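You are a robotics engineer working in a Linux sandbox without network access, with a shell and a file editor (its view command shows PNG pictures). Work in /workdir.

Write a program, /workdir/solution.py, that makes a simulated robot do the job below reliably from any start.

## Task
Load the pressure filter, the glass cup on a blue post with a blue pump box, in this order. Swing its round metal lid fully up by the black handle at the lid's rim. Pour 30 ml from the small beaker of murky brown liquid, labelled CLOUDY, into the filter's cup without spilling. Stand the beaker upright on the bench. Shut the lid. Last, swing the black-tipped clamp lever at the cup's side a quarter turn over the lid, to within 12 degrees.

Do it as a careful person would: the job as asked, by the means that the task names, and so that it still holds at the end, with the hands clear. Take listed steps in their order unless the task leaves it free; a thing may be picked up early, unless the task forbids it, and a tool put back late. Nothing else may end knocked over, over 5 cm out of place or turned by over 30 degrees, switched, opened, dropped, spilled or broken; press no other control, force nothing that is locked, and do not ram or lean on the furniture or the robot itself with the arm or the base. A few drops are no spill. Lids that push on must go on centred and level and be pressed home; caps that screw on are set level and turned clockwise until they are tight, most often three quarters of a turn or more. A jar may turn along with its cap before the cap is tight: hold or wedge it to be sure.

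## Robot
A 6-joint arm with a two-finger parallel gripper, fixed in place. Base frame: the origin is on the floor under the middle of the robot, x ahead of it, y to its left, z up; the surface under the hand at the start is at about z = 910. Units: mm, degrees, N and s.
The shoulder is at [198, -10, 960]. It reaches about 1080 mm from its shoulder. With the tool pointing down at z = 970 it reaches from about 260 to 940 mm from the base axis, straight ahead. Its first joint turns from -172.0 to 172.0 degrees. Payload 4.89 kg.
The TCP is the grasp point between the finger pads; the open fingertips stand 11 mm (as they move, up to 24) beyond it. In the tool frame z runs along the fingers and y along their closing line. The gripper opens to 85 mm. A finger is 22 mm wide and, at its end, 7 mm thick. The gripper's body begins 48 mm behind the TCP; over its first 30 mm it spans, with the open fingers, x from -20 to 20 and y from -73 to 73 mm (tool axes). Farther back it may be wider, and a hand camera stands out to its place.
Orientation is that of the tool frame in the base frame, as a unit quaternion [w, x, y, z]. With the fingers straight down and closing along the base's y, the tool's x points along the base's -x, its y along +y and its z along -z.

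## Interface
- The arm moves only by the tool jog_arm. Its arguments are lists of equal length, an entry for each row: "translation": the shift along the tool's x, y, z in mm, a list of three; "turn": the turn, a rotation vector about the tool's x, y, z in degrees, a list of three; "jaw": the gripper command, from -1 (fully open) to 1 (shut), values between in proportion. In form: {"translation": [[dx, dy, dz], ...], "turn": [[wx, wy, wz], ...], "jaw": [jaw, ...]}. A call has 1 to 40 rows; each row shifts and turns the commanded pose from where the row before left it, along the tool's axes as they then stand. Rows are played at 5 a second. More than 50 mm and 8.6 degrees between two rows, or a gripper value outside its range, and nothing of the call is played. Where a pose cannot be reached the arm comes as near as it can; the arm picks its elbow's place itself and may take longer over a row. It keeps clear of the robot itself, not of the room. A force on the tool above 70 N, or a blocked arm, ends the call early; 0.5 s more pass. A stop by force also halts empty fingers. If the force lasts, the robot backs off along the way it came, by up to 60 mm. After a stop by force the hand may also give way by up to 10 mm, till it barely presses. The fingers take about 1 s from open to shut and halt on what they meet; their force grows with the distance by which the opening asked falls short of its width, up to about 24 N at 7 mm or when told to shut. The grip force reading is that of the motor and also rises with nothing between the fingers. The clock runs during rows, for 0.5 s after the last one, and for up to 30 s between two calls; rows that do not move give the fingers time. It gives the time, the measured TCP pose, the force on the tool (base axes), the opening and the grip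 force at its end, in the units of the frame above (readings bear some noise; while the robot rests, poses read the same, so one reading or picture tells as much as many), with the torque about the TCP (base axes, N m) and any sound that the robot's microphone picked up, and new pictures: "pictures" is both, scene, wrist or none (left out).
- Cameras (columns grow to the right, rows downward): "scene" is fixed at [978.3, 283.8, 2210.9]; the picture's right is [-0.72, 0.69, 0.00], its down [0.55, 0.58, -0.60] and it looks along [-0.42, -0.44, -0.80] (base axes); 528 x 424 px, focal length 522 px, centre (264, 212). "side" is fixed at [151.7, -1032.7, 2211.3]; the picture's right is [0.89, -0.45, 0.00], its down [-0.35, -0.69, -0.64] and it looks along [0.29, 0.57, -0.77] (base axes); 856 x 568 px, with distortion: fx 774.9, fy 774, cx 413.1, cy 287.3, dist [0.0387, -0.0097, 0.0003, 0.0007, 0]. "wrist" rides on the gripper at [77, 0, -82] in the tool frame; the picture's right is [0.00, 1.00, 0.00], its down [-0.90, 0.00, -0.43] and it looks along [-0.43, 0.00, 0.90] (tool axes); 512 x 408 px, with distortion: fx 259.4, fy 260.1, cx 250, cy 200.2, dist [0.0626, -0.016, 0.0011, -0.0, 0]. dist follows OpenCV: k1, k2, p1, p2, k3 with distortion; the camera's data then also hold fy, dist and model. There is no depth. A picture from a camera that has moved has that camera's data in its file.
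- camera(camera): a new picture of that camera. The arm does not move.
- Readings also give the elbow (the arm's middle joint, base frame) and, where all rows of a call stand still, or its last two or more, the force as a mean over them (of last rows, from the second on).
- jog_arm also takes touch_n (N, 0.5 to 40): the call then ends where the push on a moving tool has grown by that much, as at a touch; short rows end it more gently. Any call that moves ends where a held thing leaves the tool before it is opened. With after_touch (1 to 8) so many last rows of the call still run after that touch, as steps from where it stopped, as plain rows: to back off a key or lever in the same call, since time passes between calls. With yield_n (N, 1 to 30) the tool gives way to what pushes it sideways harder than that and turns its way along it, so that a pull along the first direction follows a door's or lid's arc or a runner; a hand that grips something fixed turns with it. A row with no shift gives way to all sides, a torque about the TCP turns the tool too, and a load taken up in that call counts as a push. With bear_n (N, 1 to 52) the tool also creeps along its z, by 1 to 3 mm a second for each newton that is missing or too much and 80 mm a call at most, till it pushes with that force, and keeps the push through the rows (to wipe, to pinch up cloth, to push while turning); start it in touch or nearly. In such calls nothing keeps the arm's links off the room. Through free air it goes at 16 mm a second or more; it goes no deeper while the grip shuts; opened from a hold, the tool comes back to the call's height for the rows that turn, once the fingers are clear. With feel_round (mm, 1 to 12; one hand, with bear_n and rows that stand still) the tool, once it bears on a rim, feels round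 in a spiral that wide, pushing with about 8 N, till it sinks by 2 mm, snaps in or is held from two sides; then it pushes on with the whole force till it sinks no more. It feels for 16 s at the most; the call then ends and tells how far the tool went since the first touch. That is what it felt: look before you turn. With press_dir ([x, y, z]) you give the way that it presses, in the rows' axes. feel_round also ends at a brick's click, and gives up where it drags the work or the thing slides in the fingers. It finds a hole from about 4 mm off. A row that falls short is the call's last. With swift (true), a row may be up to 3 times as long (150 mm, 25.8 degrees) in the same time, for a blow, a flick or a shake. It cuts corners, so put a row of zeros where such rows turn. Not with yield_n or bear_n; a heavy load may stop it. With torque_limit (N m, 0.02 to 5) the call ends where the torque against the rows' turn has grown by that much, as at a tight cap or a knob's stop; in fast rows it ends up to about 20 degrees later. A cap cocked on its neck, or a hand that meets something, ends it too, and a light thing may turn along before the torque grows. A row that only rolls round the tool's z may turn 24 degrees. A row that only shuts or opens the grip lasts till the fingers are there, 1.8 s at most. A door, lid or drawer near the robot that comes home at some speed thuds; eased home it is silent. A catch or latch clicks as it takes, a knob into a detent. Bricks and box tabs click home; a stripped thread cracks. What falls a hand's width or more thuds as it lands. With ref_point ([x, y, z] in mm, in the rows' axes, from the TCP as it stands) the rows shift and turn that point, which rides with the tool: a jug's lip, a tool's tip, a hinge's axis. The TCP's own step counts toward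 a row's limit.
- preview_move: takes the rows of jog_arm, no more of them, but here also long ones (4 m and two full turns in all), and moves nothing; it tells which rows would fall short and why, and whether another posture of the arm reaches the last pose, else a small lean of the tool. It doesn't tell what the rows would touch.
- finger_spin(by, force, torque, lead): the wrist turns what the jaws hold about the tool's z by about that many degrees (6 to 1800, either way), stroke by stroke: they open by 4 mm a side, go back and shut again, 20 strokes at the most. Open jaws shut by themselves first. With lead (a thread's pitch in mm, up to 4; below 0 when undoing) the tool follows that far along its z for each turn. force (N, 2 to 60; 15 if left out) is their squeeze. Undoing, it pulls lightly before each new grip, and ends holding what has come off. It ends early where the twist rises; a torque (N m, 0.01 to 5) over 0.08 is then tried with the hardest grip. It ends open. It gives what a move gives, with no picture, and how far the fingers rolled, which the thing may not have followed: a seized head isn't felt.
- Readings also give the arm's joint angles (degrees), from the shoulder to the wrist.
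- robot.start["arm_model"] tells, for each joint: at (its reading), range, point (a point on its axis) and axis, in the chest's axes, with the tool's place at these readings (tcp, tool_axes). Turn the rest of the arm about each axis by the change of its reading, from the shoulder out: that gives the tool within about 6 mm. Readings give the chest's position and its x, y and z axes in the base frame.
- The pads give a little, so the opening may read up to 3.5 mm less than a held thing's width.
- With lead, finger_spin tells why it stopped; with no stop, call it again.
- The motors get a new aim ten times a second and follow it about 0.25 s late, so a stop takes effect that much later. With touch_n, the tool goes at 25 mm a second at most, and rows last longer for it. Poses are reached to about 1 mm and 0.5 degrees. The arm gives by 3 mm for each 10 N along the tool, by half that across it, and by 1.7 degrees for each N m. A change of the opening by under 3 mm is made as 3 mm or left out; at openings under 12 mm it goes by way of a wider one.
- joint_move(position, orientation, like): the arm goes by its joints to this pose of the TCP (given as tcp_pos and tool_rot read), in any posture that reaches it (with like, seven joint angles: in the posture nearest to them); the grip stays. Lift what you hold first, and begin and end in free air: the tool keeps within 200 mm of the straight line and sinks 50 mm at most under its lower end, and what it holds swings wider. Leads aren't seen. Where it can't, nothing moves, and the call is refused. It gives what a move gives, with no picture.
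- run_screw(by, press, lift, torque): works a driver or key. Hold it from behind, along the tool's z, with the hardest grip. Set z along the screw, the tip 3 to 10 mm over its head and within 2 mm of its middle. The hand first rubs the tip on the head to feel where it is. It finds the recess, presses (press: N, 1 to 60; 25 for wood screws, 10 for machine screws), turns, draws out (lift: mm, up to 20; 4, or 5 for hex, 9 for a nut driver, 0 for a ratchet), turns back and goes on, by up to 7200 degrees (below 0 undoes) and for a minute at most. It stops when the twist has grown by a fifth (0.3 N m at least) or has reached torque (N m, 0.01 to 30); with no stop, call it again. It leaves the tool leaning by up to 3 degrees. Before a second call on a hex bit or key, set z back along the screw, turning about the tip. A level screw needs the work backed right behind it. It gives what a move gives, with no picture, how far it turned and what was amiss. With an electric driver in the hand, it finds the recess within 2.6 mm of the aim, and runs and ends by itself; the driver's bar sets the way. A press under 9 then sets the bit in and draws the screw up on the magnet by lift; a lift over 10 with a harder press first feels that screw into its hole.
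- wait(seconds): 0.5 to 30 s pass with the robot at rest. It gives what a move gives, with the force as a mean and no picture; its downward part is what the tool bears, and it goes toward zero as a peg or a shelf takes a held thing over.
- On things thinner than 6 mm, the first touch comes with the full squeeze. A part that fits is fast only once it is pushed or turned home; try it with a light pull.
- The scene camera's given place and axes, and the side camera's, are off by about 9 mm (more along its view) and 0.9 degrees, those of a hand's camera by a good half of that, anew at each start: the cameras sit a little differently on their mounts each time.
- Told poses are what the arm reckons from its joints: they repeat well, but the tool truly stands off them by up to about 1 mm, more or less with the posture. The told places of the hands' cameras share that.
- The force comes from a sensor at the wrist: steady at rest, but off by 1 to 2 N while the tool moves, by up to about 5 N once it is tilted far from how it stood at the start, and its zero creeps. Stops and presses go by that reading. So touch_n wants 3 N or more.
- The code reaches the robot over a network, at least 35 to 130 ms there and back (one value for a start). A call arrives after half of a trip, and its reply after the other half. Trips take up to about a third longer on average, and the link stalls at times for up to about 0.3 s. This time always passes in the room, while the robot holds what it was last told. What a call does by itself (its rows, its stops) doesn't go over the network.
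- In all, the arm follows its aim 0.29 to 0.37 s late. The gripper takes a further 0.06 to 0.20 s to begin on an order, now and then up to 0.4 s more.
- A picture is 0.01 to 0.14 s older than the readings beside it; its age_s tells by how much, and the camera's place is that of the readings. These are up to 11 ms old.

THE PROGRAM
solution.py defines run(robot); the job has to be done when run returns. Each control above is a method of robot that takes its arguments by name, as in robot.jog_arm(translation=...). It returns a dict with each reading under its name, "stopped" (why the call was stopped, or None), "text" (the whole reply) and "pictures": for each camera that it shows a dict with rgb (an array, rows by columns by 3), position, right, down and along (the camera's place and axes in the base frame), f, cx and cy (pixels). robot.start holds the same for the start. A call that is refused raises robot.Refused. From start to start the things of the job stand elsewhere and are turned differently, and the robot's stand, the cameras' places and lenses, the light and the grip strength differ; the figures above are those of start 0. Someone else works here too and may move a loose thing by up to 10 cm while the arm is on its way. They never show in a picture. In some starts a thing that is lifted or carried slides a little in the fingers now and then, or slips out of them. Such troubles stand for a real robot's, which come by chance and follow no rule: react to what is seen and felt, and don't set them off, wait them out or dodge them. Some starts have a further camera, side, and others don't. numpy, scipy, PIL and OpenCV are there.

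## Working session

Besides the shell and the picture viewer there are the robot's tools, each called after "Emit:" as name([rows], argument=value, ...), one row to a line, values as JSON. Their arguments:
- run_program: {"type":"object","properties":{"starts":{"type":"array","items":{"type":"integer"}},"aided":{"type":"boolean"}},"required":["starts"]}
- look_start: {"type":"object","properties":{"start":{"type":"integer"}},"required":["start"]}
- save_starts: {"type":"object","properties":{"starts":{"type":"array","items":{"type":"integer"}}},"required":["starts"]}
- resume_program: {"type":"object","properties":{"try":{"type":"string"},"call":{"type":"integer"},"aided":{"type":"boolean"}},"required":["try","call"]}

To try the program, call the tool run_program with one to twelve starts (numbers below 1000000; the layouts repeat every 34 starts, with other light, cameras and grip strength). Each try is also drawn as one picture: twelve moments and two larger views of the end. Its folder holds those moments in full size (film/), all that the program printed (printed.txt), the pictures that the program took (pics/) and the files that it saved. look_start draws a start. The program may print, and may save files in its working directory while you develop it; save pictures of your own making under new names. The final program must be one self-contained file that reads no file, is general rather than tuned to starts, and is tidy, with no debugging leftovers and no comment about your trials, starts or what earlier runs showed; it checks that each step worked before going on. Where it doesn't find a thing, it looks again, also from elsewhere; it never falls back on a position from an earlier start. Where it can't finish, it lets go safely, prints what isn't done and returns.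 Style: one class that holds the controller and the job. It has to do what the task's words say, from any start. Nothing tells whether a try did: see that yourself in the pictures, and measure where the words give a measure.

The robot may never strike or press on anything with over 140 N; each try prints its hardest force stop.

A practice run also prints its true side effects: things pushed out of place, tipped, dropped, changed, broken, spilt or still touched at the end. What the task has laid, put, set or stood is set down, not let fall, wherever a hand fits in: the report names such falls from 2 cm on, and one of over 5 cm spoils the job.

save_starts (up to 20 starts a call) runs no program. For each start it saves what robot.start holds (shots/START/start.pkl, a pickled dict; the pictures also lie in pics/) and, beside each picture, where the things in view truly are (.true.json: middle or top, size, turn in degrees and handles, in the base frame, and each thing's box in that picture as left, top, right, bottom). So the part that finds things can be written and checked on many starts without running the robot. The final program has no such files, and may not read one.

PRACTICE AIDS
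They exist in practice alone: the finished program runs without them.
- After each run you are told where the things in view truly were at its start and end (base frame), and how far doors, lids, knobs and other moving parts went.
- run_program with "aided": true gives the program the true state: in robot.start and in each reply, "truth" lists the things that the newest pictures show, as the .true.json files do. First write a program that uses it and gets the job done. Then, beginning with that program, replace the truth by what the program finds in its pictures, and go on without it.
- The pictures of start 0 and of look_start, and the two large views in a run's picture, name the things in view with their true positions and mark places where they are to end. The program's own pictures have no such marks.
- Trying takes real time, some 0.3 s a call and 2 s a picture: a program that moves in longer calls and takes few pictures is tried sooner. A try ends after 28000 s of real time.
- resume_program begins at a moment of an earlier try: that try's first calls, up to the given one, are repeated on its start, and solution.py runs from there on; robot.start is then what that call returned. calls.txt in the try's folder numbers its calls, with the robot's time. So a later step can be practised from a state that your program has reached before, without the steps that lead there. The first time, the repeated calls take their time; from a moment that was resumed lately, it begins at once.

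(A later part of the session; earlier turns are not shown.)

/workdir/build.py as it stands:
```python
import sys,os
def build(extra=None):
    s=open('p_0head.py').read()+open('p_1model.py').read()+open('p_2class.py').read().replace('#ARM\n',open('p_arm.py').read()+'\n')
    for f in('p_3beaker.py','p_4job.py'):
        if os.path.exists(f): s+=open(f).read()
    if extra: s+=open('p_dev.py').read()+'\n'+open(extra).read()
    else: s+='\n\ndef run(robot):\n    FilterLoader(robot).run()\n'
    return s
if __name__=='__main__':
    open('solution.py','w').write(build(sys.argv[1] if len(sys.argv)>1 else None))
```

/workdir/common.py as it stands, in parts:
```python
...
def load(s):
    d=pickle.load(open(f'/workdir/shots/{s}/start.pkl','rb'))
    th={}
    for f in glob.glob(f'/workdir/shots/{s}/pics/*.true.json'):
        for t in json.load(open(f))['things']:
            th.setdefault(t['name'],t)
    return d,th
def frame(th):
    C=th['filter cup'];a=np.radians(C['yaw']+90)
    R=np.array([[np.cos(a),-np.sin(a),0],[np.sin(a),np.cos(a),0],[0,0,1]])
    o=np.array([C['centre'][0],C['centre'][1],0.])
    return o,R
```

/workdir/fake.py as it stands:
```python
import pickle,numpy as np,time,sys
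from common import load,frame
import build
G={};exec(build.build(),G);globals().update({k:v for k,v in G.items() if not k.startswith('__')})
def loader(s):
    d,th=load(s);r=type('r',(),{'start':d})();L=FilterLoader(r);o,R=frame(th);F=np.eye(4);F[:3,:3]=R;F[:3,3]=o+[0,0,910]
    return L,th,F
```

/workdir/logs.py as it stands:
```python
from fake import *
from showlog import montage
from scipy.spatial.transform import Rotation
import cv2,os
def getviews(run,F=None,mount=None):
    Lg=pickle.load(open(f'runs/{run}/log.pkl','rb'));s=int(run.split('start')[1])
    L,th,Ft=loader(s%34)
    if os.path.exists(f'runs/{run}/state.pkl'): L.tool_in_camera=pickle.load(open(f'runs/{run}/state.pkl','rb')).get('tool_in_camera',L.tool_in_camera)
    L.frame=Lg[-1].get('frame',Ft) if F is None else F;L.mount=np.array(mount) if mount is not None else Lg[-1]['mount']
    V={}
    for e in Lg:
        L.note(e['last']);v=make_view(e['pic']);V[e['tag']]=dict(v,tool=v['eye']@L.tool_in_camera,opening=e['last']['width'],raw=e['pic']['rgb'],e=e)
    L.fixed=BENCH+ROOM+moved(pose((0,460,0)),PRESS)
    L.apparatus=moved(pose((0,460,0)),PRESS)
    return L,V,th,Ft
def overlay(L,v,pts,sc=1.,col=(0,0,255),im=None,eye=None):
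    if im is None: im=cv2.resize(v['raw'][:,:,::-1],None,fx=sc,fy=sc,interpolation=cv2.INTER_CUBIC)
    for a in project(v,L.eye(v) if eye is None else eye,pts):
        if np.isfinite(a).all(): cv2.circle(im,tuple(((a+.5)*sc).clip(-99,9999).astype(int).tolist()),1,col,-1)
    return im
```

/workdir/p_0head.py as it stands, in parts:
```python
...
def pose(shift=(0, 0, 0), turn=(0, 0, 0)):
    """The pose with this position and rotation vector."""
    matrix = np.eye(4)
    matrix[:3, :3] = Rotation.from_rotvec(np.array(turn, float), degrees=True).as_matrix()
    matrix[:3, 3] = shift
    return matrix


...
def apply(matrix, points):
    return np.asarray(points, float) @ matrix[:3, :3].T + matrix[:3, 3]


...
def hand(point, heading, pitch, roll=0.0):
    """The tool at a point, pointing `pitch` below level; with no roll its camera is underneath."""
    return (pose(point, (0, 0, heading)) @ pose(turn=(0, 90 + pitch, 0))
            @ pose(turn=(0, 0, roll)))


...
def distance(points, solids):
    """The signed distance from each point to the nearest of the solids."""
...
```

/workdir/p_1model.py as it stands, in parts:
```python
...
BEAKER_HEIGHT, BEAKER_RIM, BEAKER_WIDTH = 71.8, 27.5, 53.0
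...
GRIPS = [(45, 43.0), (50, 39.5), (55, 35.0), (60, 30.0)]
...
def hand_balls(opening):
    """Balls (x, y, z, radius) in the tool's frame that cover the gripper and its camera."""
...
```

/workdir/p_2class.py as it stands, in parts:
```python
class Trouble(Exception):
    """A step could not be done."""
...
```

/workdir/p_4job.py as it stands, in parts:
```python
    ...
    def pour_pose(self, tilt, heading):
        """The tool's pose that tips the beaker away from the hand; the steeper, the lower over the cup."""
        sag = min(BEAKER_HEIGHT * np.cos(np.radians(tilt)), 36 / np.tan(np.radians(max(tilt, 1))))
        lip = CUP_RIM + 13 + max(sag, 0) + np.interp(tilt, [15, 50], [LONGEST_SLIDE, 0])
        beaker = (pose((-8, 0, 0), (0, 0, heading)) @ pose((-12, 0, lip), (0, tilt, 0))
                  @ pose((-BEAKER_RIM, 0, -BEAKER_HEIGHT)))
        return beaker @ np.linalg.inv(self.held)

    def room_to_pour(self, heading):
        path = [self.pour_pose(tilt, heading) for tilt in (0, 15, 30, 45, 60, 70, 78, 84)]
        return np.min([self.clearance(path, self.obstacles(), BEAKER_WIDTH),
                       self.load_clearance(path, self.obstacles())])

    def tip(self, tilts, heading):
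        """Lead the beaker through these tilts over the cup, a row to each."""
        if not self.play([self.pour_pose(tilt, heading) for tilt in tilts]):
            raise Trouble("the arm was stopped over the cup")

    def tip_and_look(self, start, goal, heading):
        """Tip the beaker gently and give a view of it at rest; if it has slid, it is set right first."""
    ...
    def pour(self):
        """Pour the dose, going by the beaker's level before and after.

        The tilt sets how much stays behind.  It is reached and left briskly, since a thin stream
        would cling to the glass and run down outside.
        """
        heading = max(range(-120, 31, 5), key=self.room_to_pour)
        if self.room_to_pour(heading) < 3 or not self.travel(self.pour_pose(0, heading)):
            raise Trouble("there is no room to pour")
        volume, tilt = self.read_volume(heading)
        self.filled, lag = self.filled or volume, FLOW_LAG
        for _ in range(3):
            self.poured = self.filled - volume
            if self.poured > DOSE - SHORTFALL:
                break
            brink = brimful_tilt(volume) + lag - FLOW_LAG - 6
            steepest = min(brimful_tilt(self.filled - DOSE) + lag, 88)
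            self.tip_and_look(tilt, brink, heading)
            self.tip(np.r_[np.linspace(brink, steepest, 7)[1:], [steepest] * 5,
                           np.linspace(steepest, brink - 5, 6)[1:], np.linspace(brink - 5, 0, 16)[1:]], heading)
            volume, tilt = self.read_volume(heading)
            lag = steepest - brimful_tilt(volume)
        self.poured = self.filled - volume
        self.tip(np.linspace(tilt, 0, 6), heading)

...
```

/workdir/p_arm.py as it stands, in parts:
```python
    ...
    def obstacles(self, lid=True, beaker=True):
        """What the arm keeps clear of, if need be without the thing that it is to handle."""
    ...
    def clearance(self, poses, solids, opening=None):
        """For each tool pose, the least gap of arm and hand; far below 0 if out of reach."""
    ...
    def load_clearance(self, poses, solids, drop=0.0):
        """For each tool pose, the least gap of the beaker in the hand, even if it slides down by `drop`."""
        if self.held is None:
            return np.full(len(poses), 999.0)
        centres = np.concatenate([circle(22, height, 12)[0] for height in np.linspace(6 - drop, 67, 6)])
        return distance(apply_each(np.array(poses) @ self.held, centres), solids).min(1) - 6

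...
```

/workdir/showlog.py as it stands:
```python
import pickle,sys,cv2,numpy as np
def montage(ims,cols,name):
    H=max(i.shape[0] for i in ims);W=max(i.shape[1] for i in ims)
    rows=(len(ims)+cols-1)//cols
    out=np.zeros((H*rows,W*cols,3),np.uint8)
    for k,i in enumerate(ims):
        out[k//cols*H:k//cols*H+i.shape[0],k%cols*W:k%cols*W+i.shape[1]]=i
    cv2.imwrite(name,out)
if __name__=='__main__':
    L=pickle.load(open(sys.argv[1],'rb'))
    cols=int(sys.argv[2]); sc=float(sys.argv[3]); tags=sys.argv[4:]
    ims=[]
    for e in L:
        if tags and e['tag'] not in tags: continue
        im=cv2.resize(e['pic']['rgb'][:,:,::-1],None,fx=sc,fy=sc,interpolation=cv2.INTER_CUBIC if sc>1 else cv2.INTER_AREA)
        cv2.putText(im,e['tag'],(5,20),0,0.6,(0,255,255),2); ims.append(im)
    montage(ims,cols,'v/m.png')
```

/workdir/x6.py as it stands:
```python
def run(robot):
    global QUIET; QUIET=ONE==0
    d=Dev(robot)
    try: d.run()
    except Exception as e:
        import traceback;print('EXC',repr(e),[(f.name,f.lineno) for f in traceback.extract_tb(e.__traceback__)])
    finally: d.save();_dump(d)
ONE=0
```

```bash
cd /workdir && cat > t25.py <<'E'
from logs import *
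L,V,th,F=getviews('014_start4');L.lid=100
for p,h in GRIPS[2:]:
    L.held=pose((0,0,6))@np.linalg.inv(hand((0,0,h),0,p))
    for hd in(-50,-65,-90):
        ts=(0,15,30,45,60,70,78,84);path=[L.pour_pose(t,hd) for t in ts];print(p,hd,L.clearance(path,L.obstacles(),53).round(1))
    b=hand_balls(53);P=apply(L.pour_pose(84,-50),b[:,:3]);d=distance(P,L.obstacles())-b[:,3];print(b[d.argmin()],P[d.argmin()].round(),d.min())
import json,glob
for s in range(0,34):
    d,th=load(s);o,R=frame(th)
    for t in th if isinstance(th,list) else th.values():
        t=t if isinstance(t,dict) else t[0]
        if 'tray' in t.get('name',''): print(s,((np.array(t['centre'])-o)@R)[:2].round(),t['size'],end='; ')
E
python3 t25.py
```

```text
55 -50 [57.7 65.7 59.3 34.7 29.4 28.1 17.2  7.2]
55 -65 [55.9 60.2 56.3 33.9 27.4 20.1 14.2  3.3]
55 -90 [27.7 30.4 27.9 17.4 12.8 11.6 10.4  0.8]
[-50.   0. -85.  21.] [ 24. -38. 291.] 9.339272430522442
60 -50 [52.9 61.9 55.1 33.4 30.7 24.  10.1  0.7]
60 -65 [52.7 58.4 54.7 32.3 25.4 18.6  8.2 -0.7]
60 -90 [26.6 29.1 25.3 14.9 11.8 10.5  5.4 -4.3]
[-50.   0. -85.  21.] [ 22. -36. 282.] 5.86405762269758
```

```bash
cd /workdir && python3 - <<'E'
s=open('p_4job.py').read()
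a=s.index('    def room_to_pour(');b=s.index('    def tip(')
s=s[:a]+'''    def room_to_pour(self, heading, steepest=80):
        """The least gap of the hand while it pours; the beaker's own gap counts double."""
        path = [self.pour_pose(tilt, heading) for tilt in np.linspace(0, steepest, 12)]
        return np.min([self.clearance(path, self.obstacles(), BEAKER_WIDTH),
                       2 * self.load_clearance(path, self.obstacles())])

'''+s[b:]
s=s.replace('''            self.tip_and_look(tilt, brink, heading)
''','''            if self.room_to_pour(heading, steepest) < 0:
                raise Trouble("there is no room to tip the beaker far enough")
            self.tip_and_look(tilt, brink, heading)
''')
open('p_4job.py','w').write(s)
E
python3 build.py x6.py && python3 - <<'E'
from logs import *
L,V,th,F=getviews('014_start4');L.lid=100
for p,h in GRIPS:
    L.held=pose((0,0,6))@np.linalg.inv(hand((0,0,h),0,p))
    hs=range(-120,31,5);r=[L.room_to_pour(x) for x in hs];print(p,hs[np.argmax(r)],round(max(r),1))
E
```

```text
45 -50 21.7
50 -50 18.6
55 -50 13.8
60 -55 8.2
```

Emit:
run_program(starts=[27,18,13], aided=true)

```text
start 27: the program ran to its end; ended at 294 s after 134 calls; force stops 0; side effects: none; picture: runs/015_start27/film.png
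truly, at the start (base frame, mm): lid of the pressure filter middle [459.0, -487.0, 1147.0], turned to -0.0 degrees (shut 0.0, open 100.0); small beaker middle [738.0, -431.0, 946.0], turned -2.0 degrees; filter cup middle [460.0, -488.0, 1109.0], turned -135.0 degrees; extraction bench worktop top [999.0, 26.0, 910.0], turned -135.0 degrees; lid clamp of the pressure filter middle [412.0, -529.0, 1164.0], turned to 0.0 degrees (shut 0.0, open 90.0); filter pad middle [460.0, -488.0, 1084.0], turned 45.0 degrees
truly, at the end (base frame, mm): lid of the pressure filter middle [459.0, -487.0, 1147.0], turned to -0.0 degrees (shut 0.0, open 100.0); small beaker middle [746.0, -435.0, 946.0], turned 12.0 degrees; filter cup middle [460.0, -488.0, 1109.0], turned -135.0 degrees; lid clamp of the pressure filter middle [418.0, -529.0, 1164.0], turned to 89.6 degrees (shut 0.0, open 90.0); filter pad middle [459.0, -488.0, 1091.0], turned 45.0 degrees; power dial of the extraction isolator middle [458.0, -840.0, 1420.0], turned to 90.0 degrees (shut 0.0, open 90.0); measuring jug middle [417.0, -743.0, 975.0], turned 135.0 degrees; pump switch of the pressure filter middle [499.0, -351.0, 971.0], turned to -0.0 degrees (shut 0.0, open 50.0); small beaker middle [193.0, -575.0, 946.0], turned 45.0 degrees; head of the copper still middle [112.0, -807.0, 1204.0], turned to -0.0 degrees (shut 0.0, open 92.0)
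truly, parts that move: lid of the pressure filter turns from 0 (shut) to 100 (open) degrees: -0 at the start, -0 to 100 on the way, -0 at the end; lid clamp of the pressure filter turns from 0 (shut) to 90 (open) degrees: 0 at the start, 0 to 89.6 on the way, 89.6 at the end; pump switch of the pressure filter turns from 0 (shut) to 50 (open) degrees: -0 at the start, -0 to -0 on the way, -0 at the end; power dial of the extraction isolator turns from 0 (shut) to 90 (open) degrees: 90 at the start, 90 to 90 on the way, 90 at the end; platen of the peel press slides from 0 (shut) to 100 (open) mm: 0 at the start, 0 to 0 on the way, 0 at the end; handwheel of the peel press turns from 0 (shut) to 1080 (open) degrees: 0 at the start, 0 to 0 on the way, 0 at the end; head of the copper still turns from 0 (shut) to 92 (open) degrees: -0 at the start, -0 to -0 on the way, -0 at the end
  lid 99.5
  hold 13_tip slid [ -1.3  -0.1 -18.6] -0.4 0.74 0.02 [ -1.3 -18.6  -0.4] tilt 0.4 true 0 err [ 0.2 -0.8  0.6]
  hold 15_sta slid [-1.1  0.1 -0.2] -0.9 0.8 0.24 [-1.1 -0.2 -0.9] tilt 1.1 true 1 err [-0.1 -1.   0.9]
  vol 45.0 12 t 158.3 h -55
  hold 24_tip slid [-0.2 -0.8 -0.4] -0.2 0.52 0.33 [-0.2 -0.4 -0.2] tilt 55.3 true 56 err [-0.3 -0.9  0. ]
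  hold 26_tip slid [0.1 0.4 0.3] 0.3 1.26 1.03 [0.1 0.3 0.3] tilt 0.2 true 0 err [ 0.5 -0.5  0.6]
  vol 15.1 12 t 190.7 h -55
  hold 30_sta slid [ 0.   0.  -0.7] 0.5 1.1 0.52 [ 0.  -0.7  0.5] tilt 0.7 true 1 err [ 0.3 -0.1  0.9]
  lid -0.1
  clamp 89.0
Done: 29.9 ml poured, the beaker stands, the lid is shut and clamped.

start 18: the program ran to its end; ended at 210 s after 95 calls; force stops 0; side effects: none; picture: runs/015_start18/film.png
truly, at the start (base frame, mm): lid of the pressure filter middle [669.0, -220.0, 1147.0], turned to -0.0 degrees (shut 0.0, open 100.0); small beaker middle [816.0, 15.0, 946.0], turned 73.0 degrees; filter cup middle [670.0, -220.0, 1109.0], turned -90.0 degrees; extraction bench worktop top [688.0, 525.0, 910.0], turned -90.0 degrees; lid clamp of the pressure filter middle [666.0, -283.0, 1164.0], turned to 0.0 degrees (shut 0.0, open 90.0)
truly, at the end (base frame, mm): lid of the pressure filter middle [669.0, -220.0, 1147.0], turned to -0.0 degrees (shut 0.0, open 100.0); small beaker middle [816.0, 15.0, 946.0], turned 64.0 degrees; filter cup middle [670.0, -220.0, 1109.0], turned -90.0 degrees; extraction bench worktop top [688.0, 525.0, 910.0], turned -90.0 degrees; lid clamp of the pressure filter middle [670.0, -278.0, 1164.0], turned to 90.0 degrees (shut 0.0, open 90.0); filter pad middle [670.0, -221.0, 1092.0], turned 90.0 degrees; pump switch of the pressure filter middle [601.0, -95.0, 971.0], turned to -0.0 degrees (shut 0.0, open 50.0); measuring jug middle [821.0, -430.0, 975.0], turned -180.0 degrees
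truly, parts that move: lid of the pressure filter turns from 0 (shut) to 100 (open) degrees: -0 at the start, -0 to 100 on the way, -0 at the end; lid clamp of the pressure filter turns from 0 (shut) to 90 (open) degrees: 0 at the start, 0 to 90 on the way, 90 at the end; pump switch of the pressure filter turns from 0 (shut) to 50 (open) degrees: -0 at the start, -0 to -0 on the way, -0 at the end; platen of the peel press slides from 0 (shut) to 100 (open) mm: 0 at the start, 0 to 0 on the way, 0 at the end; handwheel of the peel press turns from 0 (shut) to 1080 (open) degrees: 0 at the start, 0 to 0 on the way, 0 at the end; power dial of the extraction isolator turns from 0 (shut) to 90 (open) degrees: 90 at the start, 90 to 90 on the way, 90 at the end; head of the copper still turns from 0 (shut) to 92 (open) degrees: -0 at the start, -0 to -0 on the way, -0 at the end
  lid 100.0
  hold 13_tip slid [-1.  -0.3 -0.1] -0.9 1.3 0.69 [-1.  -0.1 -0.9] tilt 1.0 true 1 err [ 0.2 -1.  -0. ]
  vol 45.4 12 t 107.9 h -50
  vol 15.3 12 t 130.6 h -50
  hold 20_sta slid [-0.  -0.1 -0. ] -0.0 1.22 0.77 [-0. -0. -0.] tilt 0.3 true 0 err [-0.7 -1.2 -0.1]
  lid -0.0
  clamp 88.8
Done: 30.1 ml poured, the beaker stands, the lid is shut and clamped.

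start 13: the program ran to its end; ended at 212 s after 95 calls; force stops 0; side effects: none; picture: runs/015_start13/film.png
truly, at the start (base frame, mm): lid of the pressure filter middle [619.0, 180.0, 1147.0], turned to -0.0 degrees (shut 0.0, open 100.0); small beaker middle [673.0, 467.0, 946.0], turned -176.0 degrees; filter cup middle [620.0, 180.0, 1109.0], turned -90.0 degrees; extraction bench worktop top [638.0, 925.0, 910.0], turned -90.0 degrees; lid clamp of the pressure filter middle [615.0, 117.0, 1164.0], turned to 0.0 degrees (shut 0.0, open 90.0)
truly, at the end (base frame, mm): lid of the pressure filter middle [619.0, 180.0, 1147.0], turned to -0.0 degrees (shut 0.0, open 100.0); small beaker middle [671.0, 467.0, 946.0], turned -176.0 degrees; filter cup middle [620.0, 180.0, 1109.0], turned -90.0 degrees; extraction bench worktop top [638.0, 925.0, 910.0], turned -90.0 degrees; lid clamp of the pressure filter middle [620.0, 122.0, 1164.0], turned to 89.6 degrees (shut 0.0, open 90.0); filter pad middle [620.0, 181.0, 1088.0], turned 92.0 degrees; measuring jug middle [771.0, -30.0, 975.0], turned -180.0 degrees; pump switch of the pressure filter middle [551.0, 305.0, 971.0], turned to -0.0 degrees (shut 0.0, open 50.0); head of the copper still middle [600.0, -291.0, 1204.0], turned to -0.0 degrees (shut 0.0, open 92.0); small beaker middle [439.0, -70.0, 946.0], turned 90.0 degrees
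truly, parts that move: lid of the pressure filter turns from 0 (shut) to 100 (open) degrees: -0 at the start, -0 to 100 on the way, -0 at the end; lid clamp of the pressure filter turns from 0 (shut) to 90 (open) degrees: 0 at the start, 0 to 89.6 on the way, 89.6 at the end; pump switch of the pressure filter turns from 0 (shut) to 50 (open) degrees: -0 at the start, -0 to -0 on the way, -0 at the end; platen of the peel press slides from 0 (shut) to 100 (open) mm: 0 at the start, 0 to 0 on the way, 0 at the end; handwheel of the peel press turns from 0 (shut) to 1080 (open) degrees: 0 at the start, 0 to 0 on the way, 0 at the end; head of the copper still turns from 0 (shut) to 92 (open) degrees: -0 at the start, -0 to -0 on the way, -0 at the end; power dial of the extraction isolator turns from 0 (shut) to 90 (open) degrees: 90 at the start, 90 to 90 on the way, 90 at the end
  lid 99.6
  hold 13_tip slid [-0.8 -0.3 -0.2] -0.5 1.3 1.16 [-0.8 -0.2 -0.5] tilt 0.2 true 0 err [1.6 1.6 1.2]
  vol 45.6 12 t 108.0 h -50
  vol 14.0 12 t 130.9 h -50
  hold 20_sta slid [-0. -0.  0.] 0.0 1.26 1.24 [-0.5  0.1  0.2] tilt 0.2 true 0 err [1.9 0.2 2.6]
  hold 21_sta slid [-0. -0.  0.] 0.0 1.32 1.31 [-0.1 -0.  -0. ] tilt 0.2 true 1 err [2.7 0.2 2.4]
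  lid -0.5
  clamp 89.2
Done: 31.6 ml poured, the beaker stands, the lid is shut and clamped.
```

View /workdir/runs/015_start27/film.png

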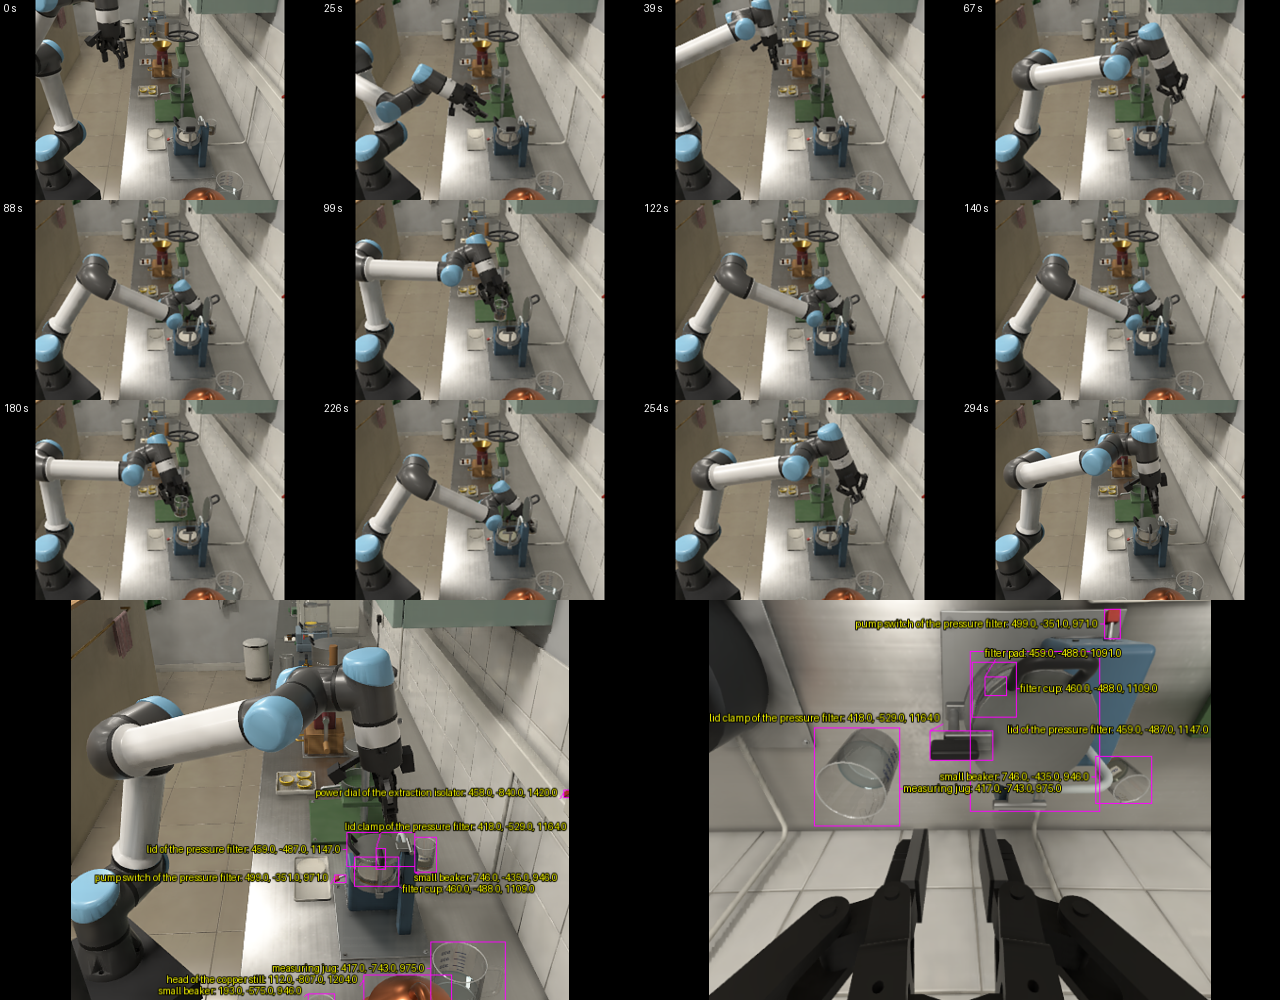

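```bash
cd /workdir; cp solution.py good_015.py
```

```text
(no output)
```

Emit:
run_program(starts=[102,104,105,107,108,109,110,111], aided=true)

```text
start 102: the program ran to its end; ended at 250 s after 118 calls; force stops 0; side effects: none; picture: runs/016_start102/film.png
truly, at the start (base frame, mm): lid of the pressure filter middle [600.0, -417.0, 1147.0], turned to -0.0 degrees (shut 0.0, open 100.0); small beaker middle [633.0, -13.0, 946.0], turned 33.0 degrees; filter cup middle [601.0, -417.0, 1109.0], turned -135.0 degrees; extraction bench worktop top [1141.0, 97.0, 910.0], turned -135.0 degrees; lid clamp of the pressure filter middle [553.0, -459.0, 1164.0], turned to 0.0 degrees (shut 0.0, open 90.0)
truly, at the end (base frame, mm): lid of the pressure filter middle [600.0, -417.0, 1147.0], turned to -0.0 degrees (shut 0.0, open 100.0); small beaker middle [634.0, -15.0, 946.0], turned 31.0 degrees; filter cup middle [601.0, -417.0, 1109.0], turned -135.0 degrees; extraction bench worktop top [1141.0, 97.0, 910.0], turned -135.0 degrees; lid clamp of the pressure filter middle [560.0, -459.0, 1164.0], turned to 89.9 degrees (shut 0.0, open 90.0); filter pad middle [601.0, -417.0, 1092.0], turned 45.0 degrees; measuring jug middle [559.0, -672.0, 975.0], turned 135.0 degrees; pump switch of the pressure filter middle [641.0, -280.0, 971.0], turned to -0.0 degrees (shut 0.0, open 50.0); head of the copper still middle [253.0, -736.0, 1204.0], turned to -0.0 degrees (shut 0.0, open 92.0); small beaker middle [308.0, -477.0, 946.0], turned 45.0 degrees
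truly, parts that move: lid of the pressure filter turns from 0 (shut) to 100 (open) degrees: -0 at the start, -0 to 100 on the way, -0 at the end; lid clamp of the pressure filter turns from 0 (shut) to 90 (open) degrees: 0 at the start, 0 to 90 on the way, 89.9 at the end; pump switch of the pressure filter turns from 0 (shut) to 50 (open) degrees: -0 at the start, -0 to -0 on the way, -0 at the end; platen of the peel press slides from 0 (shut) to 100 (open) mm: 0 at the start, 0 to 0 on the way, 0 at the end; handwheel of the peel press turns from 0 (shut) to 1080 (open) degrees: 0 at the start, 0 to 0 on the way, 0 at the end; head of the copper still turns from 0 (shut) to 92 (open) degrees: -0 at the start, -0 to -0 on the way, -0 at the end; power dial of the extraction isolator turns from 0 (shut) to 90 (open) degrees: 90 at the start, 90 to 90 on the way, 90 at the end
  lid 100.2
  vol 45.6 12 t 98.8 h -50
  hold 15_tip slid [-0. -0. -0.] -0.0 0.52 0.46 [ 0.3 -0.3 -0.2] tilt 55.1 true 55 err [-1.  -2.7  0.1]
  hold 16_tip slid [0.7 0.2 0.1] 0.0 1.16 0.8 [0.7 0.1 0. ] tilt 0.2 true 1 err [-1.  -1.8  1.6]
  vol 15.5 12 t 126.4 h -50
  lid -0.2
  clamp 82.2
  clamp 82.3
  clamp 88.0
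Done: 30.1 ml poured, the beaker stands, the lid is shut and clamped.

start 104: the program ran to its end; ended at 245 s after 115 calls; force stops 0; side effects: none; picture: runs/016_start104/film.png
truly, at the start (base frame, mm): lid of the pressure filter middle [719.0, 30.0, 1147.0], turned to -0.0 degrees (shut 0.0, open 100.0); small beaker middle [530.0, 464.0, 946.0], turned 47.0 degrees; filter cup middle [720.0, 30.0, 1109.0], turned -90.0 degrees; extraction bench worktop top [738.0, 775.0, 910.0], turned -90.0 degrees; lid clamp of the pressure filter middle [716.0, -33.0, 1164.0], turned to 0.0 degrees (shut 0.0, open 90.0)
truly, at the end (base frame, mm): lid of the pressure filter middle [719.0, 30.0, 1147.0], turned to -0.0 degrees (shut 0.0, open 100.0); small beaker middle [529.0, 465.0, 946.0], turned 47.0 degrees; filter cup middle [720.0, 30.0, 1109.0], turned -90.0 degrees; extraction bench worktop top [738.0, 775.0, 910.0], turned -90.0 degrees; lid clamp of the pressure filter middle [720.0, -28.0, 1164.0], turned to 89.7 degrees (shut 0.0, open 90.0); filter pad middle [719.0, 30.0, 1087.0], turned 90.0 degrees; measuring jug middle [871.0, -180.0, 975.0], turned -180.0 degrees; pump switch of the pressure filter middle [651.0, 155.0, 971.0], turned to -0.0 degrees (shut 0.0, open 50.0); small beaker middle [579.0, -220.0, 946.0], turned 90.0 degrees; head of the copper still middle [700.0, -441.0, 1204.0], turned to -0.0 degrees (shut 0.0, open 92.0)
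truly, parts that move: lid of the pressure filter turns from 0 (shut) to 100 (open) degrees: -0 at the start, -0 to 100 on the way, -0 at the end; lid clamp of the pressure filter turns from 0 (shut) to 90 (open) degrees: 0 at the start, 0 to 90 on the way, 89.7 at the end; pump switch of the pressure filter turns from 0 (shut) to 50 (open) degrees: -0 at the start, -0 to -0 on the way, -0 at the end; platen of the peel press slides from 0 (shut) to 100 (open) mm: 0 at the start, 0 to 0 on the way, 0 at the end; handwheel of the peel press turns from 0 (shut) to 1080 (open) degrees: 0 at the start, 0 to 0 on the way, 0 at the end; power dial of the extraction isolator turns from 0 (shut) to 90 (open) degrees: 90 at the start, 90 to 90 on the way, 90 at the end; head of the copper still turns from 0 (shut) to 92 (open) degrees: -0 at the start, -0 to -0 on the way, -0 at the end; top right extraction bench drawer slides from 0 (shut) to 475 (open) mm: 0 at the start, 0 to 0 on the way, 0 at the end
  lid 99.9
  vol 46.6 12 t 100.1 h -50
  vol 17.8 12 t 122.8 h -50
  lid -0.4
  clamp 83.1
  clamp 82.8
  clamp 88.8
Done: 28.7 ml poured, the beaker stands, the lid is shut and clamped.

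start 105: the program ran to its end; ended at 209 s after 97 calls; force stops 0; side effects: none; picture: runs/016_start105/film.png
truly, at the start (base frame, mm): lid of the pressure filter middle [719.0, 130.0, 1147.0], turned to -0.0 degrees (shut 0.0, open 100.0); small beaker middle [741.0, 407.0, 946.0], turned -57.0 degrees; filter cup middle [720.0, 130.0, 1109.0], turned -90.0 degrees; extraction bench worktop top [738.0, 875.0, 910.0], turned -90.0 degrees; lid clamp of the pressure filter middle [716.0, 67.0, 1164.0], turned to 0.0 degrees (shut 0.0, open 90.0)
truly, at the end (base frame, mm): lid of the pressure filter middle [719.0, 130.0, 1147.0], turned to -0.0 degrees (shut 0.0, open 100.0); small beaker middle [741.0, 407.0, 946.0], turned -59.0 degrees; filter cup middle [720.0, 130.0, 1109.0], turned -90.0 degrees; extraction bench worktop top [738.0, 875.0, 910.0], turned -90.0 degrees; lid clamp of the pressure filter middle [720.0, 71.0, 1164.0], turned to 89.9 degrees (shut 0.0, open 90.0); filter pad middle [720.0, 130.0, 1092.0], turned 90.0 degrees; power dial of the extraction isolator middle [968.0, -120.0, 1420.0], turned to 90.0 degrees (shut 0.0, open 90.0); pump switch of the pressure filter middle [651.0, 255.0, 971.0], turned to -0.0 degrees (shut 0.0, open 50.0); measuring jug middle [871.0, -80.0, 975.0], turned 180.0 degrees; head of the copper still middle [700.0, -342.0, 1204.0], turned to -0.0 degrees (shut 0.0, open 92.0); small beaker middle [566.0, -120.0, 946.0], turned 90.0 degrees
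truly, parts that move: lid of the pressure filter turns from 0 (shut) to 100 (open) degrees: -0 at the start, -0 to 100 on the way, -0 at the end; lid clamp of the pressure filter turns from 0 (shut) to 90 (open) degrees: 0 at the start, 0 to 89.9 on the way, 89.9 at the end; pump switch of the pressure filter turns from 0 (shut) to 50 (open) degrees: -0 at the start, -0 to -0 on the way, -0 at the end; power dial of the extraction isolator turns from 0 (shut) to 90 (open) degrees: 90 at the start, 90 to 90 on the way, 90 at the end; platen of the peel press slides from 0 (shut) to 100 (open) mm: 0 at the start, 0 to 0 on the way, 0 at the end; handwheel of the peel press turns from 0 (shut) to 1080 (open) degrees: 0 at the start, 0 to 0 on the way, 0 at the end; head of the copper still turns from 0 (shut) to 92 (open) degrees: -0 at the start, -0 to -0 on the way, -0 at the end
  lid 99.9
  vol 46.4 12 t 101.3 h -50
  hold 15_tip slid [2.  0.6 0.1] 0.2 0.59 0.43 [2.  0.1 0.2] tilt 55.4 true 55 err [ 1.3 -0.4  0.4]
  hold 17_tip slid [-1.7 -0.2  0. ] -0.6 1.37 0.87 [-1.7  0.  -0.6] tilt 0.8 true 0 err [-0.9 -0.4  0.4]
  vol 16.9 12 t 131.0 h -50
  lid -0.2
  clamp 90.0
Done: 29.5 ml poured, the beaker stands, the lid is shut and clamped.

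start 107: the program ran to its end; ended at 201 s after 93 calls; force stops 0; side effects: none; picture: runs/016_start107/film.png
truly, at the start (base frame, mm): lid of the pressure filter middle [671.0, -346.0, 1147.0], turned to -0.0 degrees (shut 0.0, open 100.0); small beaker middle [846.0, -79.0, 946.0], turned -139.0 degrees; filter cup middle [672.0, -347.0, 1109.0], turned -135.0 degrees; extraction bench worktop top [1211.0, 167.0, 910.0], turned -135.0 degrees; lid clamp of the pressure filter middle [624.0, -388.0, 1164.0], turned to 0.0 degrees (shut 0.0, open 90.0)
truly, at the end (base frame, mm): lid of the pressure filter middle [671.0, -346.0, 1147.0], turned to -0.0 degrees (shut 0.0, open 100.0); small beaker middle [846.0, -79.0, 946.0], turned -139.0 degrees; filter cup middle [672.0, -347.0, 1109.0], turned -135.0 degrees; lid clamp of the pressure filter middle [630.0, -388.0, 1164.0], turned to 90.0 degrees (shut 0.0, open 90.0); filter pad middle [671.0, -346.0, 1091.0], turned 45.0 degrees; power dial of the extraction isolator middle [670.0, -699.0, 1420.0], turned to 90.0 degrees (shut 0.0, open 90.0); measuring jug middle [630.0, -602.0, 975.0], turned 135.0 degrees; pump switch of the pressure filter middle [711.0, -209.0, 971.0], turned to -0.0 degrees (shut 0.0, open 50.0); head of the copper still middle [324.0, -666.0, 1204.0], turned to -0.0 degrees (shut 0.0, open 92.0)
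truly, parts that move: lid of the pressure filter turns from 0 (shut) to 100 (open) degrees: -0 at the start, -0 to 100 on the way, -0 at the end; lid clamp of the pressure filter turns from 0 (shut) to 90 (open) degrees: 0 at the start, 0 to 90 on the way, 90 at the end; pump switch of the pressure filter turns from 0 (shut) to 50 (open) degrees: -0 at the start, -0 to -0 on the way, -0 at the end; power dial of the extraction isolator turns from 0 (shut) to 90 (open) degrees: 90 at the start, 90 to 90 on the way, 90 at the end; platen of the peel press slides from 0 (shut) to 100 (open) mm: 0 at the start, 0 to 0 on the way, 0 at the end; handwheel of the peel press turns from 0 (shut) to 1080 (open) degrees: 0 at the start, 0 to 0 on the way, 0 at the end; head of the copper still turns from 0 (shut) to 92 (open) degrees: -0 at the start, -0 to -0 on the way, -0 at the end
  lid 100.1
  vol 45.8 12 t 100.7 h -50
  vol 16.9 12 t 123.2 h -50
  lid -0.4
  clamp 88.8
Done: 28.9 ml poured, the beaker stands, the lid is shut and clamped.

start 108: the program ran to its end; ended at 196 s after 93 calls; force stops 0; side effects: none; picture: runs/016_start108/film.png
truly, at the start (base frame, mm): lid of the pressure filter middle [671.0, -275.0, 1147.0], turned to -0.0 degrees (shut 0.0, open 100.0); small beaker middle [798.0, 207.0, 946.0], turned 64.0 degrees; filter cup middle [672.0, -276.0, 1109.0], turned -135.0 degrees; lid clamp of the pressure filter middle [624.0, -317.0, 1164.0], turned to 0.0 degrees (shut 0.0, open 90.0)
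truly, at the end (base frame, mm): lid of the pressure filter middle [671.0, -275.0, 1147.0], turned to -0.0 degrees (shut 0.0, open 100.0); small beaker middle [800.0, 208.0, 946.0], turned 64.0 degrees; filter cup middle [672.0, -276.0, 1109.0], turned -135.0 degrees; lid clamp of the pressure filter middle [630.0, -317.0, 1164.0], turned to 90.0 degrees (shut 0.0, open 90.0); filter pad middle [672.0, -275.0, 1092.0], turned 45.0 degrees; power dial of the extraction isolator middle [670.0, -628.0, 1420.0], turned to 90.0 degrees (shut 0.0, open 90.0); measuring jug middle [630.0, -531.0, 975.0], turned 135.0 degrees; pump switch of the pressure filter middle [711.0, -139.0, 971.0], turned to -0.0 degrees (shut 0.0, open 50.0); head of the copper still middle [324.0, -595.0, 1204.0], turned to -0.0 degrees (shut 0.0, open 92.0)
truly, parts that move: lid of the pressure filter turns from 0 (shut) to 100 (open) degrees: -0 at the start, -0 to 100 on the way, -0 at the end; lid clamp of the pressure filter turns from 0 (shut) to 90 (open) degrees: 0 at the start, 0 to 90 on the way, 90 at the end; pump switch of the pressure filter turns from 0 (shut) to 50 (open) degrees: -0 at the start, -0 to -0 on the way, -0 at the end; power dial of the extraction isolator turns from 0 (shut) to 90 (open) degrees: 90 at the start, 90 to 90 on the way, 90 at the end; platen of the peel press slides from 0 (shut) to 100 (open) mm: 0 at the start, 0 to 0 on the way, 0 at the end; handwheel of the peel press turns from 0 (shut) to 1080 (open) degrees: 0 at the start, 0 to 0 on the way, 0 at the end; head of the copper still turns from 0 (shut) to 92 (open) degrees: -0 at the start, -0 to -0 on the way, -0 at the end; top right extraction bench drawer slides from 0 (shut) to 475 (open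) mm: 0 at the start, 0 to 0 on the way, 0 at the end
  lid 100.3
  vol 45.6 12 t 98.6 h -50
  vol 15.5 12 t 121.0 h -50
  lid -0.1
  clamp 89.0
Done: 30.1 ml poured, the beaker stands, the lid is shut and clamped.

start 109: the program ran to its end; ended at 196 s after 93 calls; force stops 0; side effects: none; picture: runs/016_start109/film.png
truly, at the start (base frame, mm): lid of the pressure filter middle [565.0, -311.0, 1147.0], turned to -0.0 degrees (shut 0.0, open 100.0); small beaker middle [644.0, -62.0, 946.0], turned -53.0 degrees; filter cup middle [566.0, -311.0, 1109.0], turned -135.0 degrees; extraction bench worktop top [1105.0, 203.0, 910.0], turned -135.0 degrees; lid clamp of the pressure filter middle [518.0, -353.0, 1164.0], turned to 0.0 degrees (shut 0.0, open 90.0)
truly, at the end (base frame, mm): lid of the pressure filter middle [565.0, -311.0, 1147.0], turned to -0.0 degrees (shut 0.0, open 100.0); small beaker middle [643.0, -61.0, 946.0], turned -53.0 degrees; filter cup middle [566.0, -311.0, 1109.0], turned -135.0 degrees; extraction bench worktop top [1105.0, 203.0, 910.0], turned -135.0 degrees; lid clamp of the pressure filter middle [524.0, -353.0, 1164.0], turned to 89.9 degrees (shut 0.0, open 90.0); filter pad middle [566.0, -312.0, 1093.0], turned 45.0 degrees; measuring jug middle [524.0, -566.0, 975.0], turned 135.0 degrees; pump switch of the pressure filter middle [605.0, -174.0, 971.0], turned to -0.0 degrees (shut 0.0, open 50.0); head of the copper still middle [218.0, -630.0, 1204.0], turned to -0.0 degrees (shut 0.0, open 92.0)
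truly, parts that move: lid of the pressure filter turns from 0 (shut) to 100 (open) degrees: -0 at the start, -0 to 100 on the way, -0 at the end; lid clamp of the pressure filter turns from 0 (shut) to 90 (open) degrees: 0 at the start, 0 to 89.9 on the way, 89.9 at the end; pump switch of the pressure filter turns from 0 (shut) to 50 (open) degrees: -0 at the start, -0 to -0 on the way, -0 at the end; platen of the peel press slides from 0 (shut) to 100 (open) mm: 0 at the start, 0 to 0 on the way, 0 at the end; handwheel of the peel press turns from 0 (shut) to 1080 (open) degrees: 0 at the start, 0 to 0 on the way, 0 at the end; power dial of the extraction isolator turns from 0 (shut) to 90 (open) degrees: 90 at the start, 90 to 90 on the way, 90 at the end; head of the copper still turns from 0 (shut) to 92 (open) degrees: -0 at the start, -0 to -0 on the way, -0 at the end
  lid 99.3
  vol 45.8 12 t 98.8 h -50
  vol 15.7 12 t 120.6 h -50
  hold 19_sta slid [-0.  0. -0.] -0.0 1.26 1.22 [-0.5 -0.   0. ] tilt 0.1 true 0 err [1.6 1.  2.8]
  lid -0.6
  clamp 88.9
Done: 30.1 ml poured, the beaker stands, the lid is shut and clamped.

start 110: the program ran to its end; ended at 201 s after 95 calls; force stops 0; side effects: none; picture: runs/016_start110/film.png
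truly, at the start (base frame, mm): lid of the pressure filter middle [619.0, 230.0, 1147.0], turned to -0.0 degrees (shut 0.0, open 100.0); small beaker middle [491.0, 452.0, 946.0], turned -1.0 degrees; filter cup middle [620.0, 230.0, 1109.0], turned -90.0 degrees; lid clamp of the pressure filter middle [615.0, 167.0, 1164.0], turned to 0.0 degrees (shut 0.0, open 90.0)
truly, at the end (base frame, mm): lid of the pressure filter middle [619.0, 230.0, 1147.0], turned to -0.0 degrees (shut 0.0, open 100.0); small beaker middle [489.0, 453.0, 946.0], turned 0.0 degrees; filter cup middle [620.0, 230.0, 1109.0], turned -90.0 degrees; lid clamp of the pressure filter middle [620.0, 172.0, 1164.0], turned to 89.6 degrees (shut 0.0, open 90.0); filter pad middle [620.0, 231.0, 1092.0], turned 90.0 degrees; power dial of the extraction isolator middle [868.0, -20.0, 1420.0], turned to 90.0 degrees (shut 0.0, open 90.0); pump switch of the pressure filter middle [551.0, 355.0, 971.0], turned to -0.0 degrees (shut 0.0, open 50.0); measuring jug middle [771.0, 20.0, 975.0], turned -180.0 degrees; head of the copper still middle [600.0, -241.0, 1204.0], turned to -0.0 degrees (shut 0.0, open 92.0)
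truly, parts that move: lid of the pressure filter turns from 0 (shut) to 100 (open) degrees: -0 at the start, -0 to 100 on the way, -0 at the end; lid clamp of the pressure filter turns from 0 (shut) to 90 (open) degrees: 0 at the start, 0 to 89.6 on the way, 89.6 at the end; head of the copper still turns from 0 (shut) to 92 (open) degrees: -0 at the start, -0 to -0 on the way, -0 at the end; pump switch of the pressure filter turns from 0 (shut) to 50 (open) degrees: -0 at the start, -0 to -0 on the way, -0 at the end; power dial of the extraction isolator turns from 0 (shut) to 90 (open) degrees: 90 at the start, 90 to 90 on the way, 90 at the end; platen of the peel press slides from 0 (shut) to 100 (open) mm: 0 at the start, 0 to 0 on the way, 0 at the end; handwheel of the peel press turns from 0 (shut) to 1080 (open) degrees: 0 at the start, 0 to 0 on the way, 0 at the end
  lid 99.7
  vol 45.8 12 t 100.1 h -50
  hold 15_tip slid [ 0.8 -0.  -0.3] 0.3 1.3 1.16 [ 0.8 -0.3  0.3] tilt 55.4 true 55 err [-0.1  1.2 -2.7]
  vol 16.9 12 t 126.0 h -50
  lid 0.1
  clamp 90.0
Done: 28.9 ml poured, the beaker stands, the lid is shut and clamped.

start 111: the program ran to its end; ended at 255 s after 125 calls; force stops 0; side effects: none; picture: runs/016_start111/film.png
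truly, at the start (base frame, mm): lid of the pressure filter middle [565.0, -240.0, 1147.0], turned to -0.0 degrees (shut 0.0, open 100.0); small beaker middle [732.0, 173.0, 946.0], turned 153.0 degrees; filter cup middle [566.0, -241.0, 1109.0], turned -135.0 degrees; extraction bench worktop top [1105.0, 273.0, 910.0], turned -135.0 degrees; lid clamp of the pressure filter middle [518.0, -282.0, 1164.0], turned to 0.0 degrees (shut 0.0, open 90.0)
truly, at the end (base frame, mm): lid of the pressure filter middle [565.0, -240.0, 1147.0], turned to -0.0 degrees (shut 0.0, open 100.0); small beaker middle [730.0, 175.0, 946.0], turned 159.0 degrees; filter cup middle [566.0, -241.0, 1109.0], turned -135.0 degrees; lid clamp of the pressure filter middle [524.0, -282.0, 1164.0], turned to 90.0 degrees (shut 0.0, open 90.0); filter pad middle [565.0, -240.0, 1088.0], turned 45.0 degrees; pump switch of the pressure filter middle [605.0, -103.0, 971.0], turned to -0.0 degrees (shut 0.0, open 50.0); measuring jug middle [524.0, -496.0, 975.0], turned 135.0 degrees; head of the copper still middle [218.0, -560.0, 1204.0], turned to -0.0 degrees (shut 0.0, open 92.0); small beaker middle [271.0, -299.0, 946.0], turned 45.0 degrees
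truly, parts that move: lid of the pressure filter turns from 0 (shut) to 100 (open) degrees: -0 at the start, -0 to 100 on the way, -0 at the end; lid clamp of the pressure filter turns from 0 (shut) to 90 (open) degrees: 0 at the start, 0 to 90 on the way, 90 at the end; pump switch of the pressure filter turns from 0 (shut) to 50 (open) degrees: -0 at the start, -0 to -0 on the way, -0 at the end; platen of the peel press slides from 0 (shut) to 100 (open) mm: 0 at the start, 0 to 0 on the way, 0 at the end; handwheel of the peel press turns from 0 (shut) to 1080 (open) degrees: 0 at the start, 0 to 0 on the way, 0 at the end; power dial of the extraction isolator turns from 0 (shut) to 90 (open) degrees: 90 at the start, 90 to 90 on the way, 90 at the end; head of the copper still turns from 0 (shut) to 92 (open) degrees: -0 at the start, -0 to -0 on the way, -0 at the end; top right extraction bench drawer slides from 0 (shut) to 475 (open) mm: 0 at the start, 0 to 0 on the way, 0 at the end
  lid 100.6
  hold 13_tip slid [ -0.1   0.  -17.8] -0.1 0.36 0.11 [ -0.1 -17.8  -0.1] tilt 0.4 true 1 err [ 0.4 -1.1 -0.7]
  hold 22_tip slid [0.9 0.  0.1] -0.5 0.9 0.75 [ 0.9  0.1 -0.5] tilt 0.4 true 0 err [ 0.6 -1.1 -0.7]
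  vol 45.8 12 t 152.7 h -50
  hold 27_tip slid [-0.5  0.5  0.2] -0.0 0.58 0.32 [-0.5  0.2 -0. ] tilt 11.9 true 11 err [ 0.8 -0.9 -0.4]
  vol 15.1 12 t 178.7 h -50
  lid -0.2
  clamp 89.0
Done: 30.7 ml poured, the beaker stands, the lid is shut and clamped.
```

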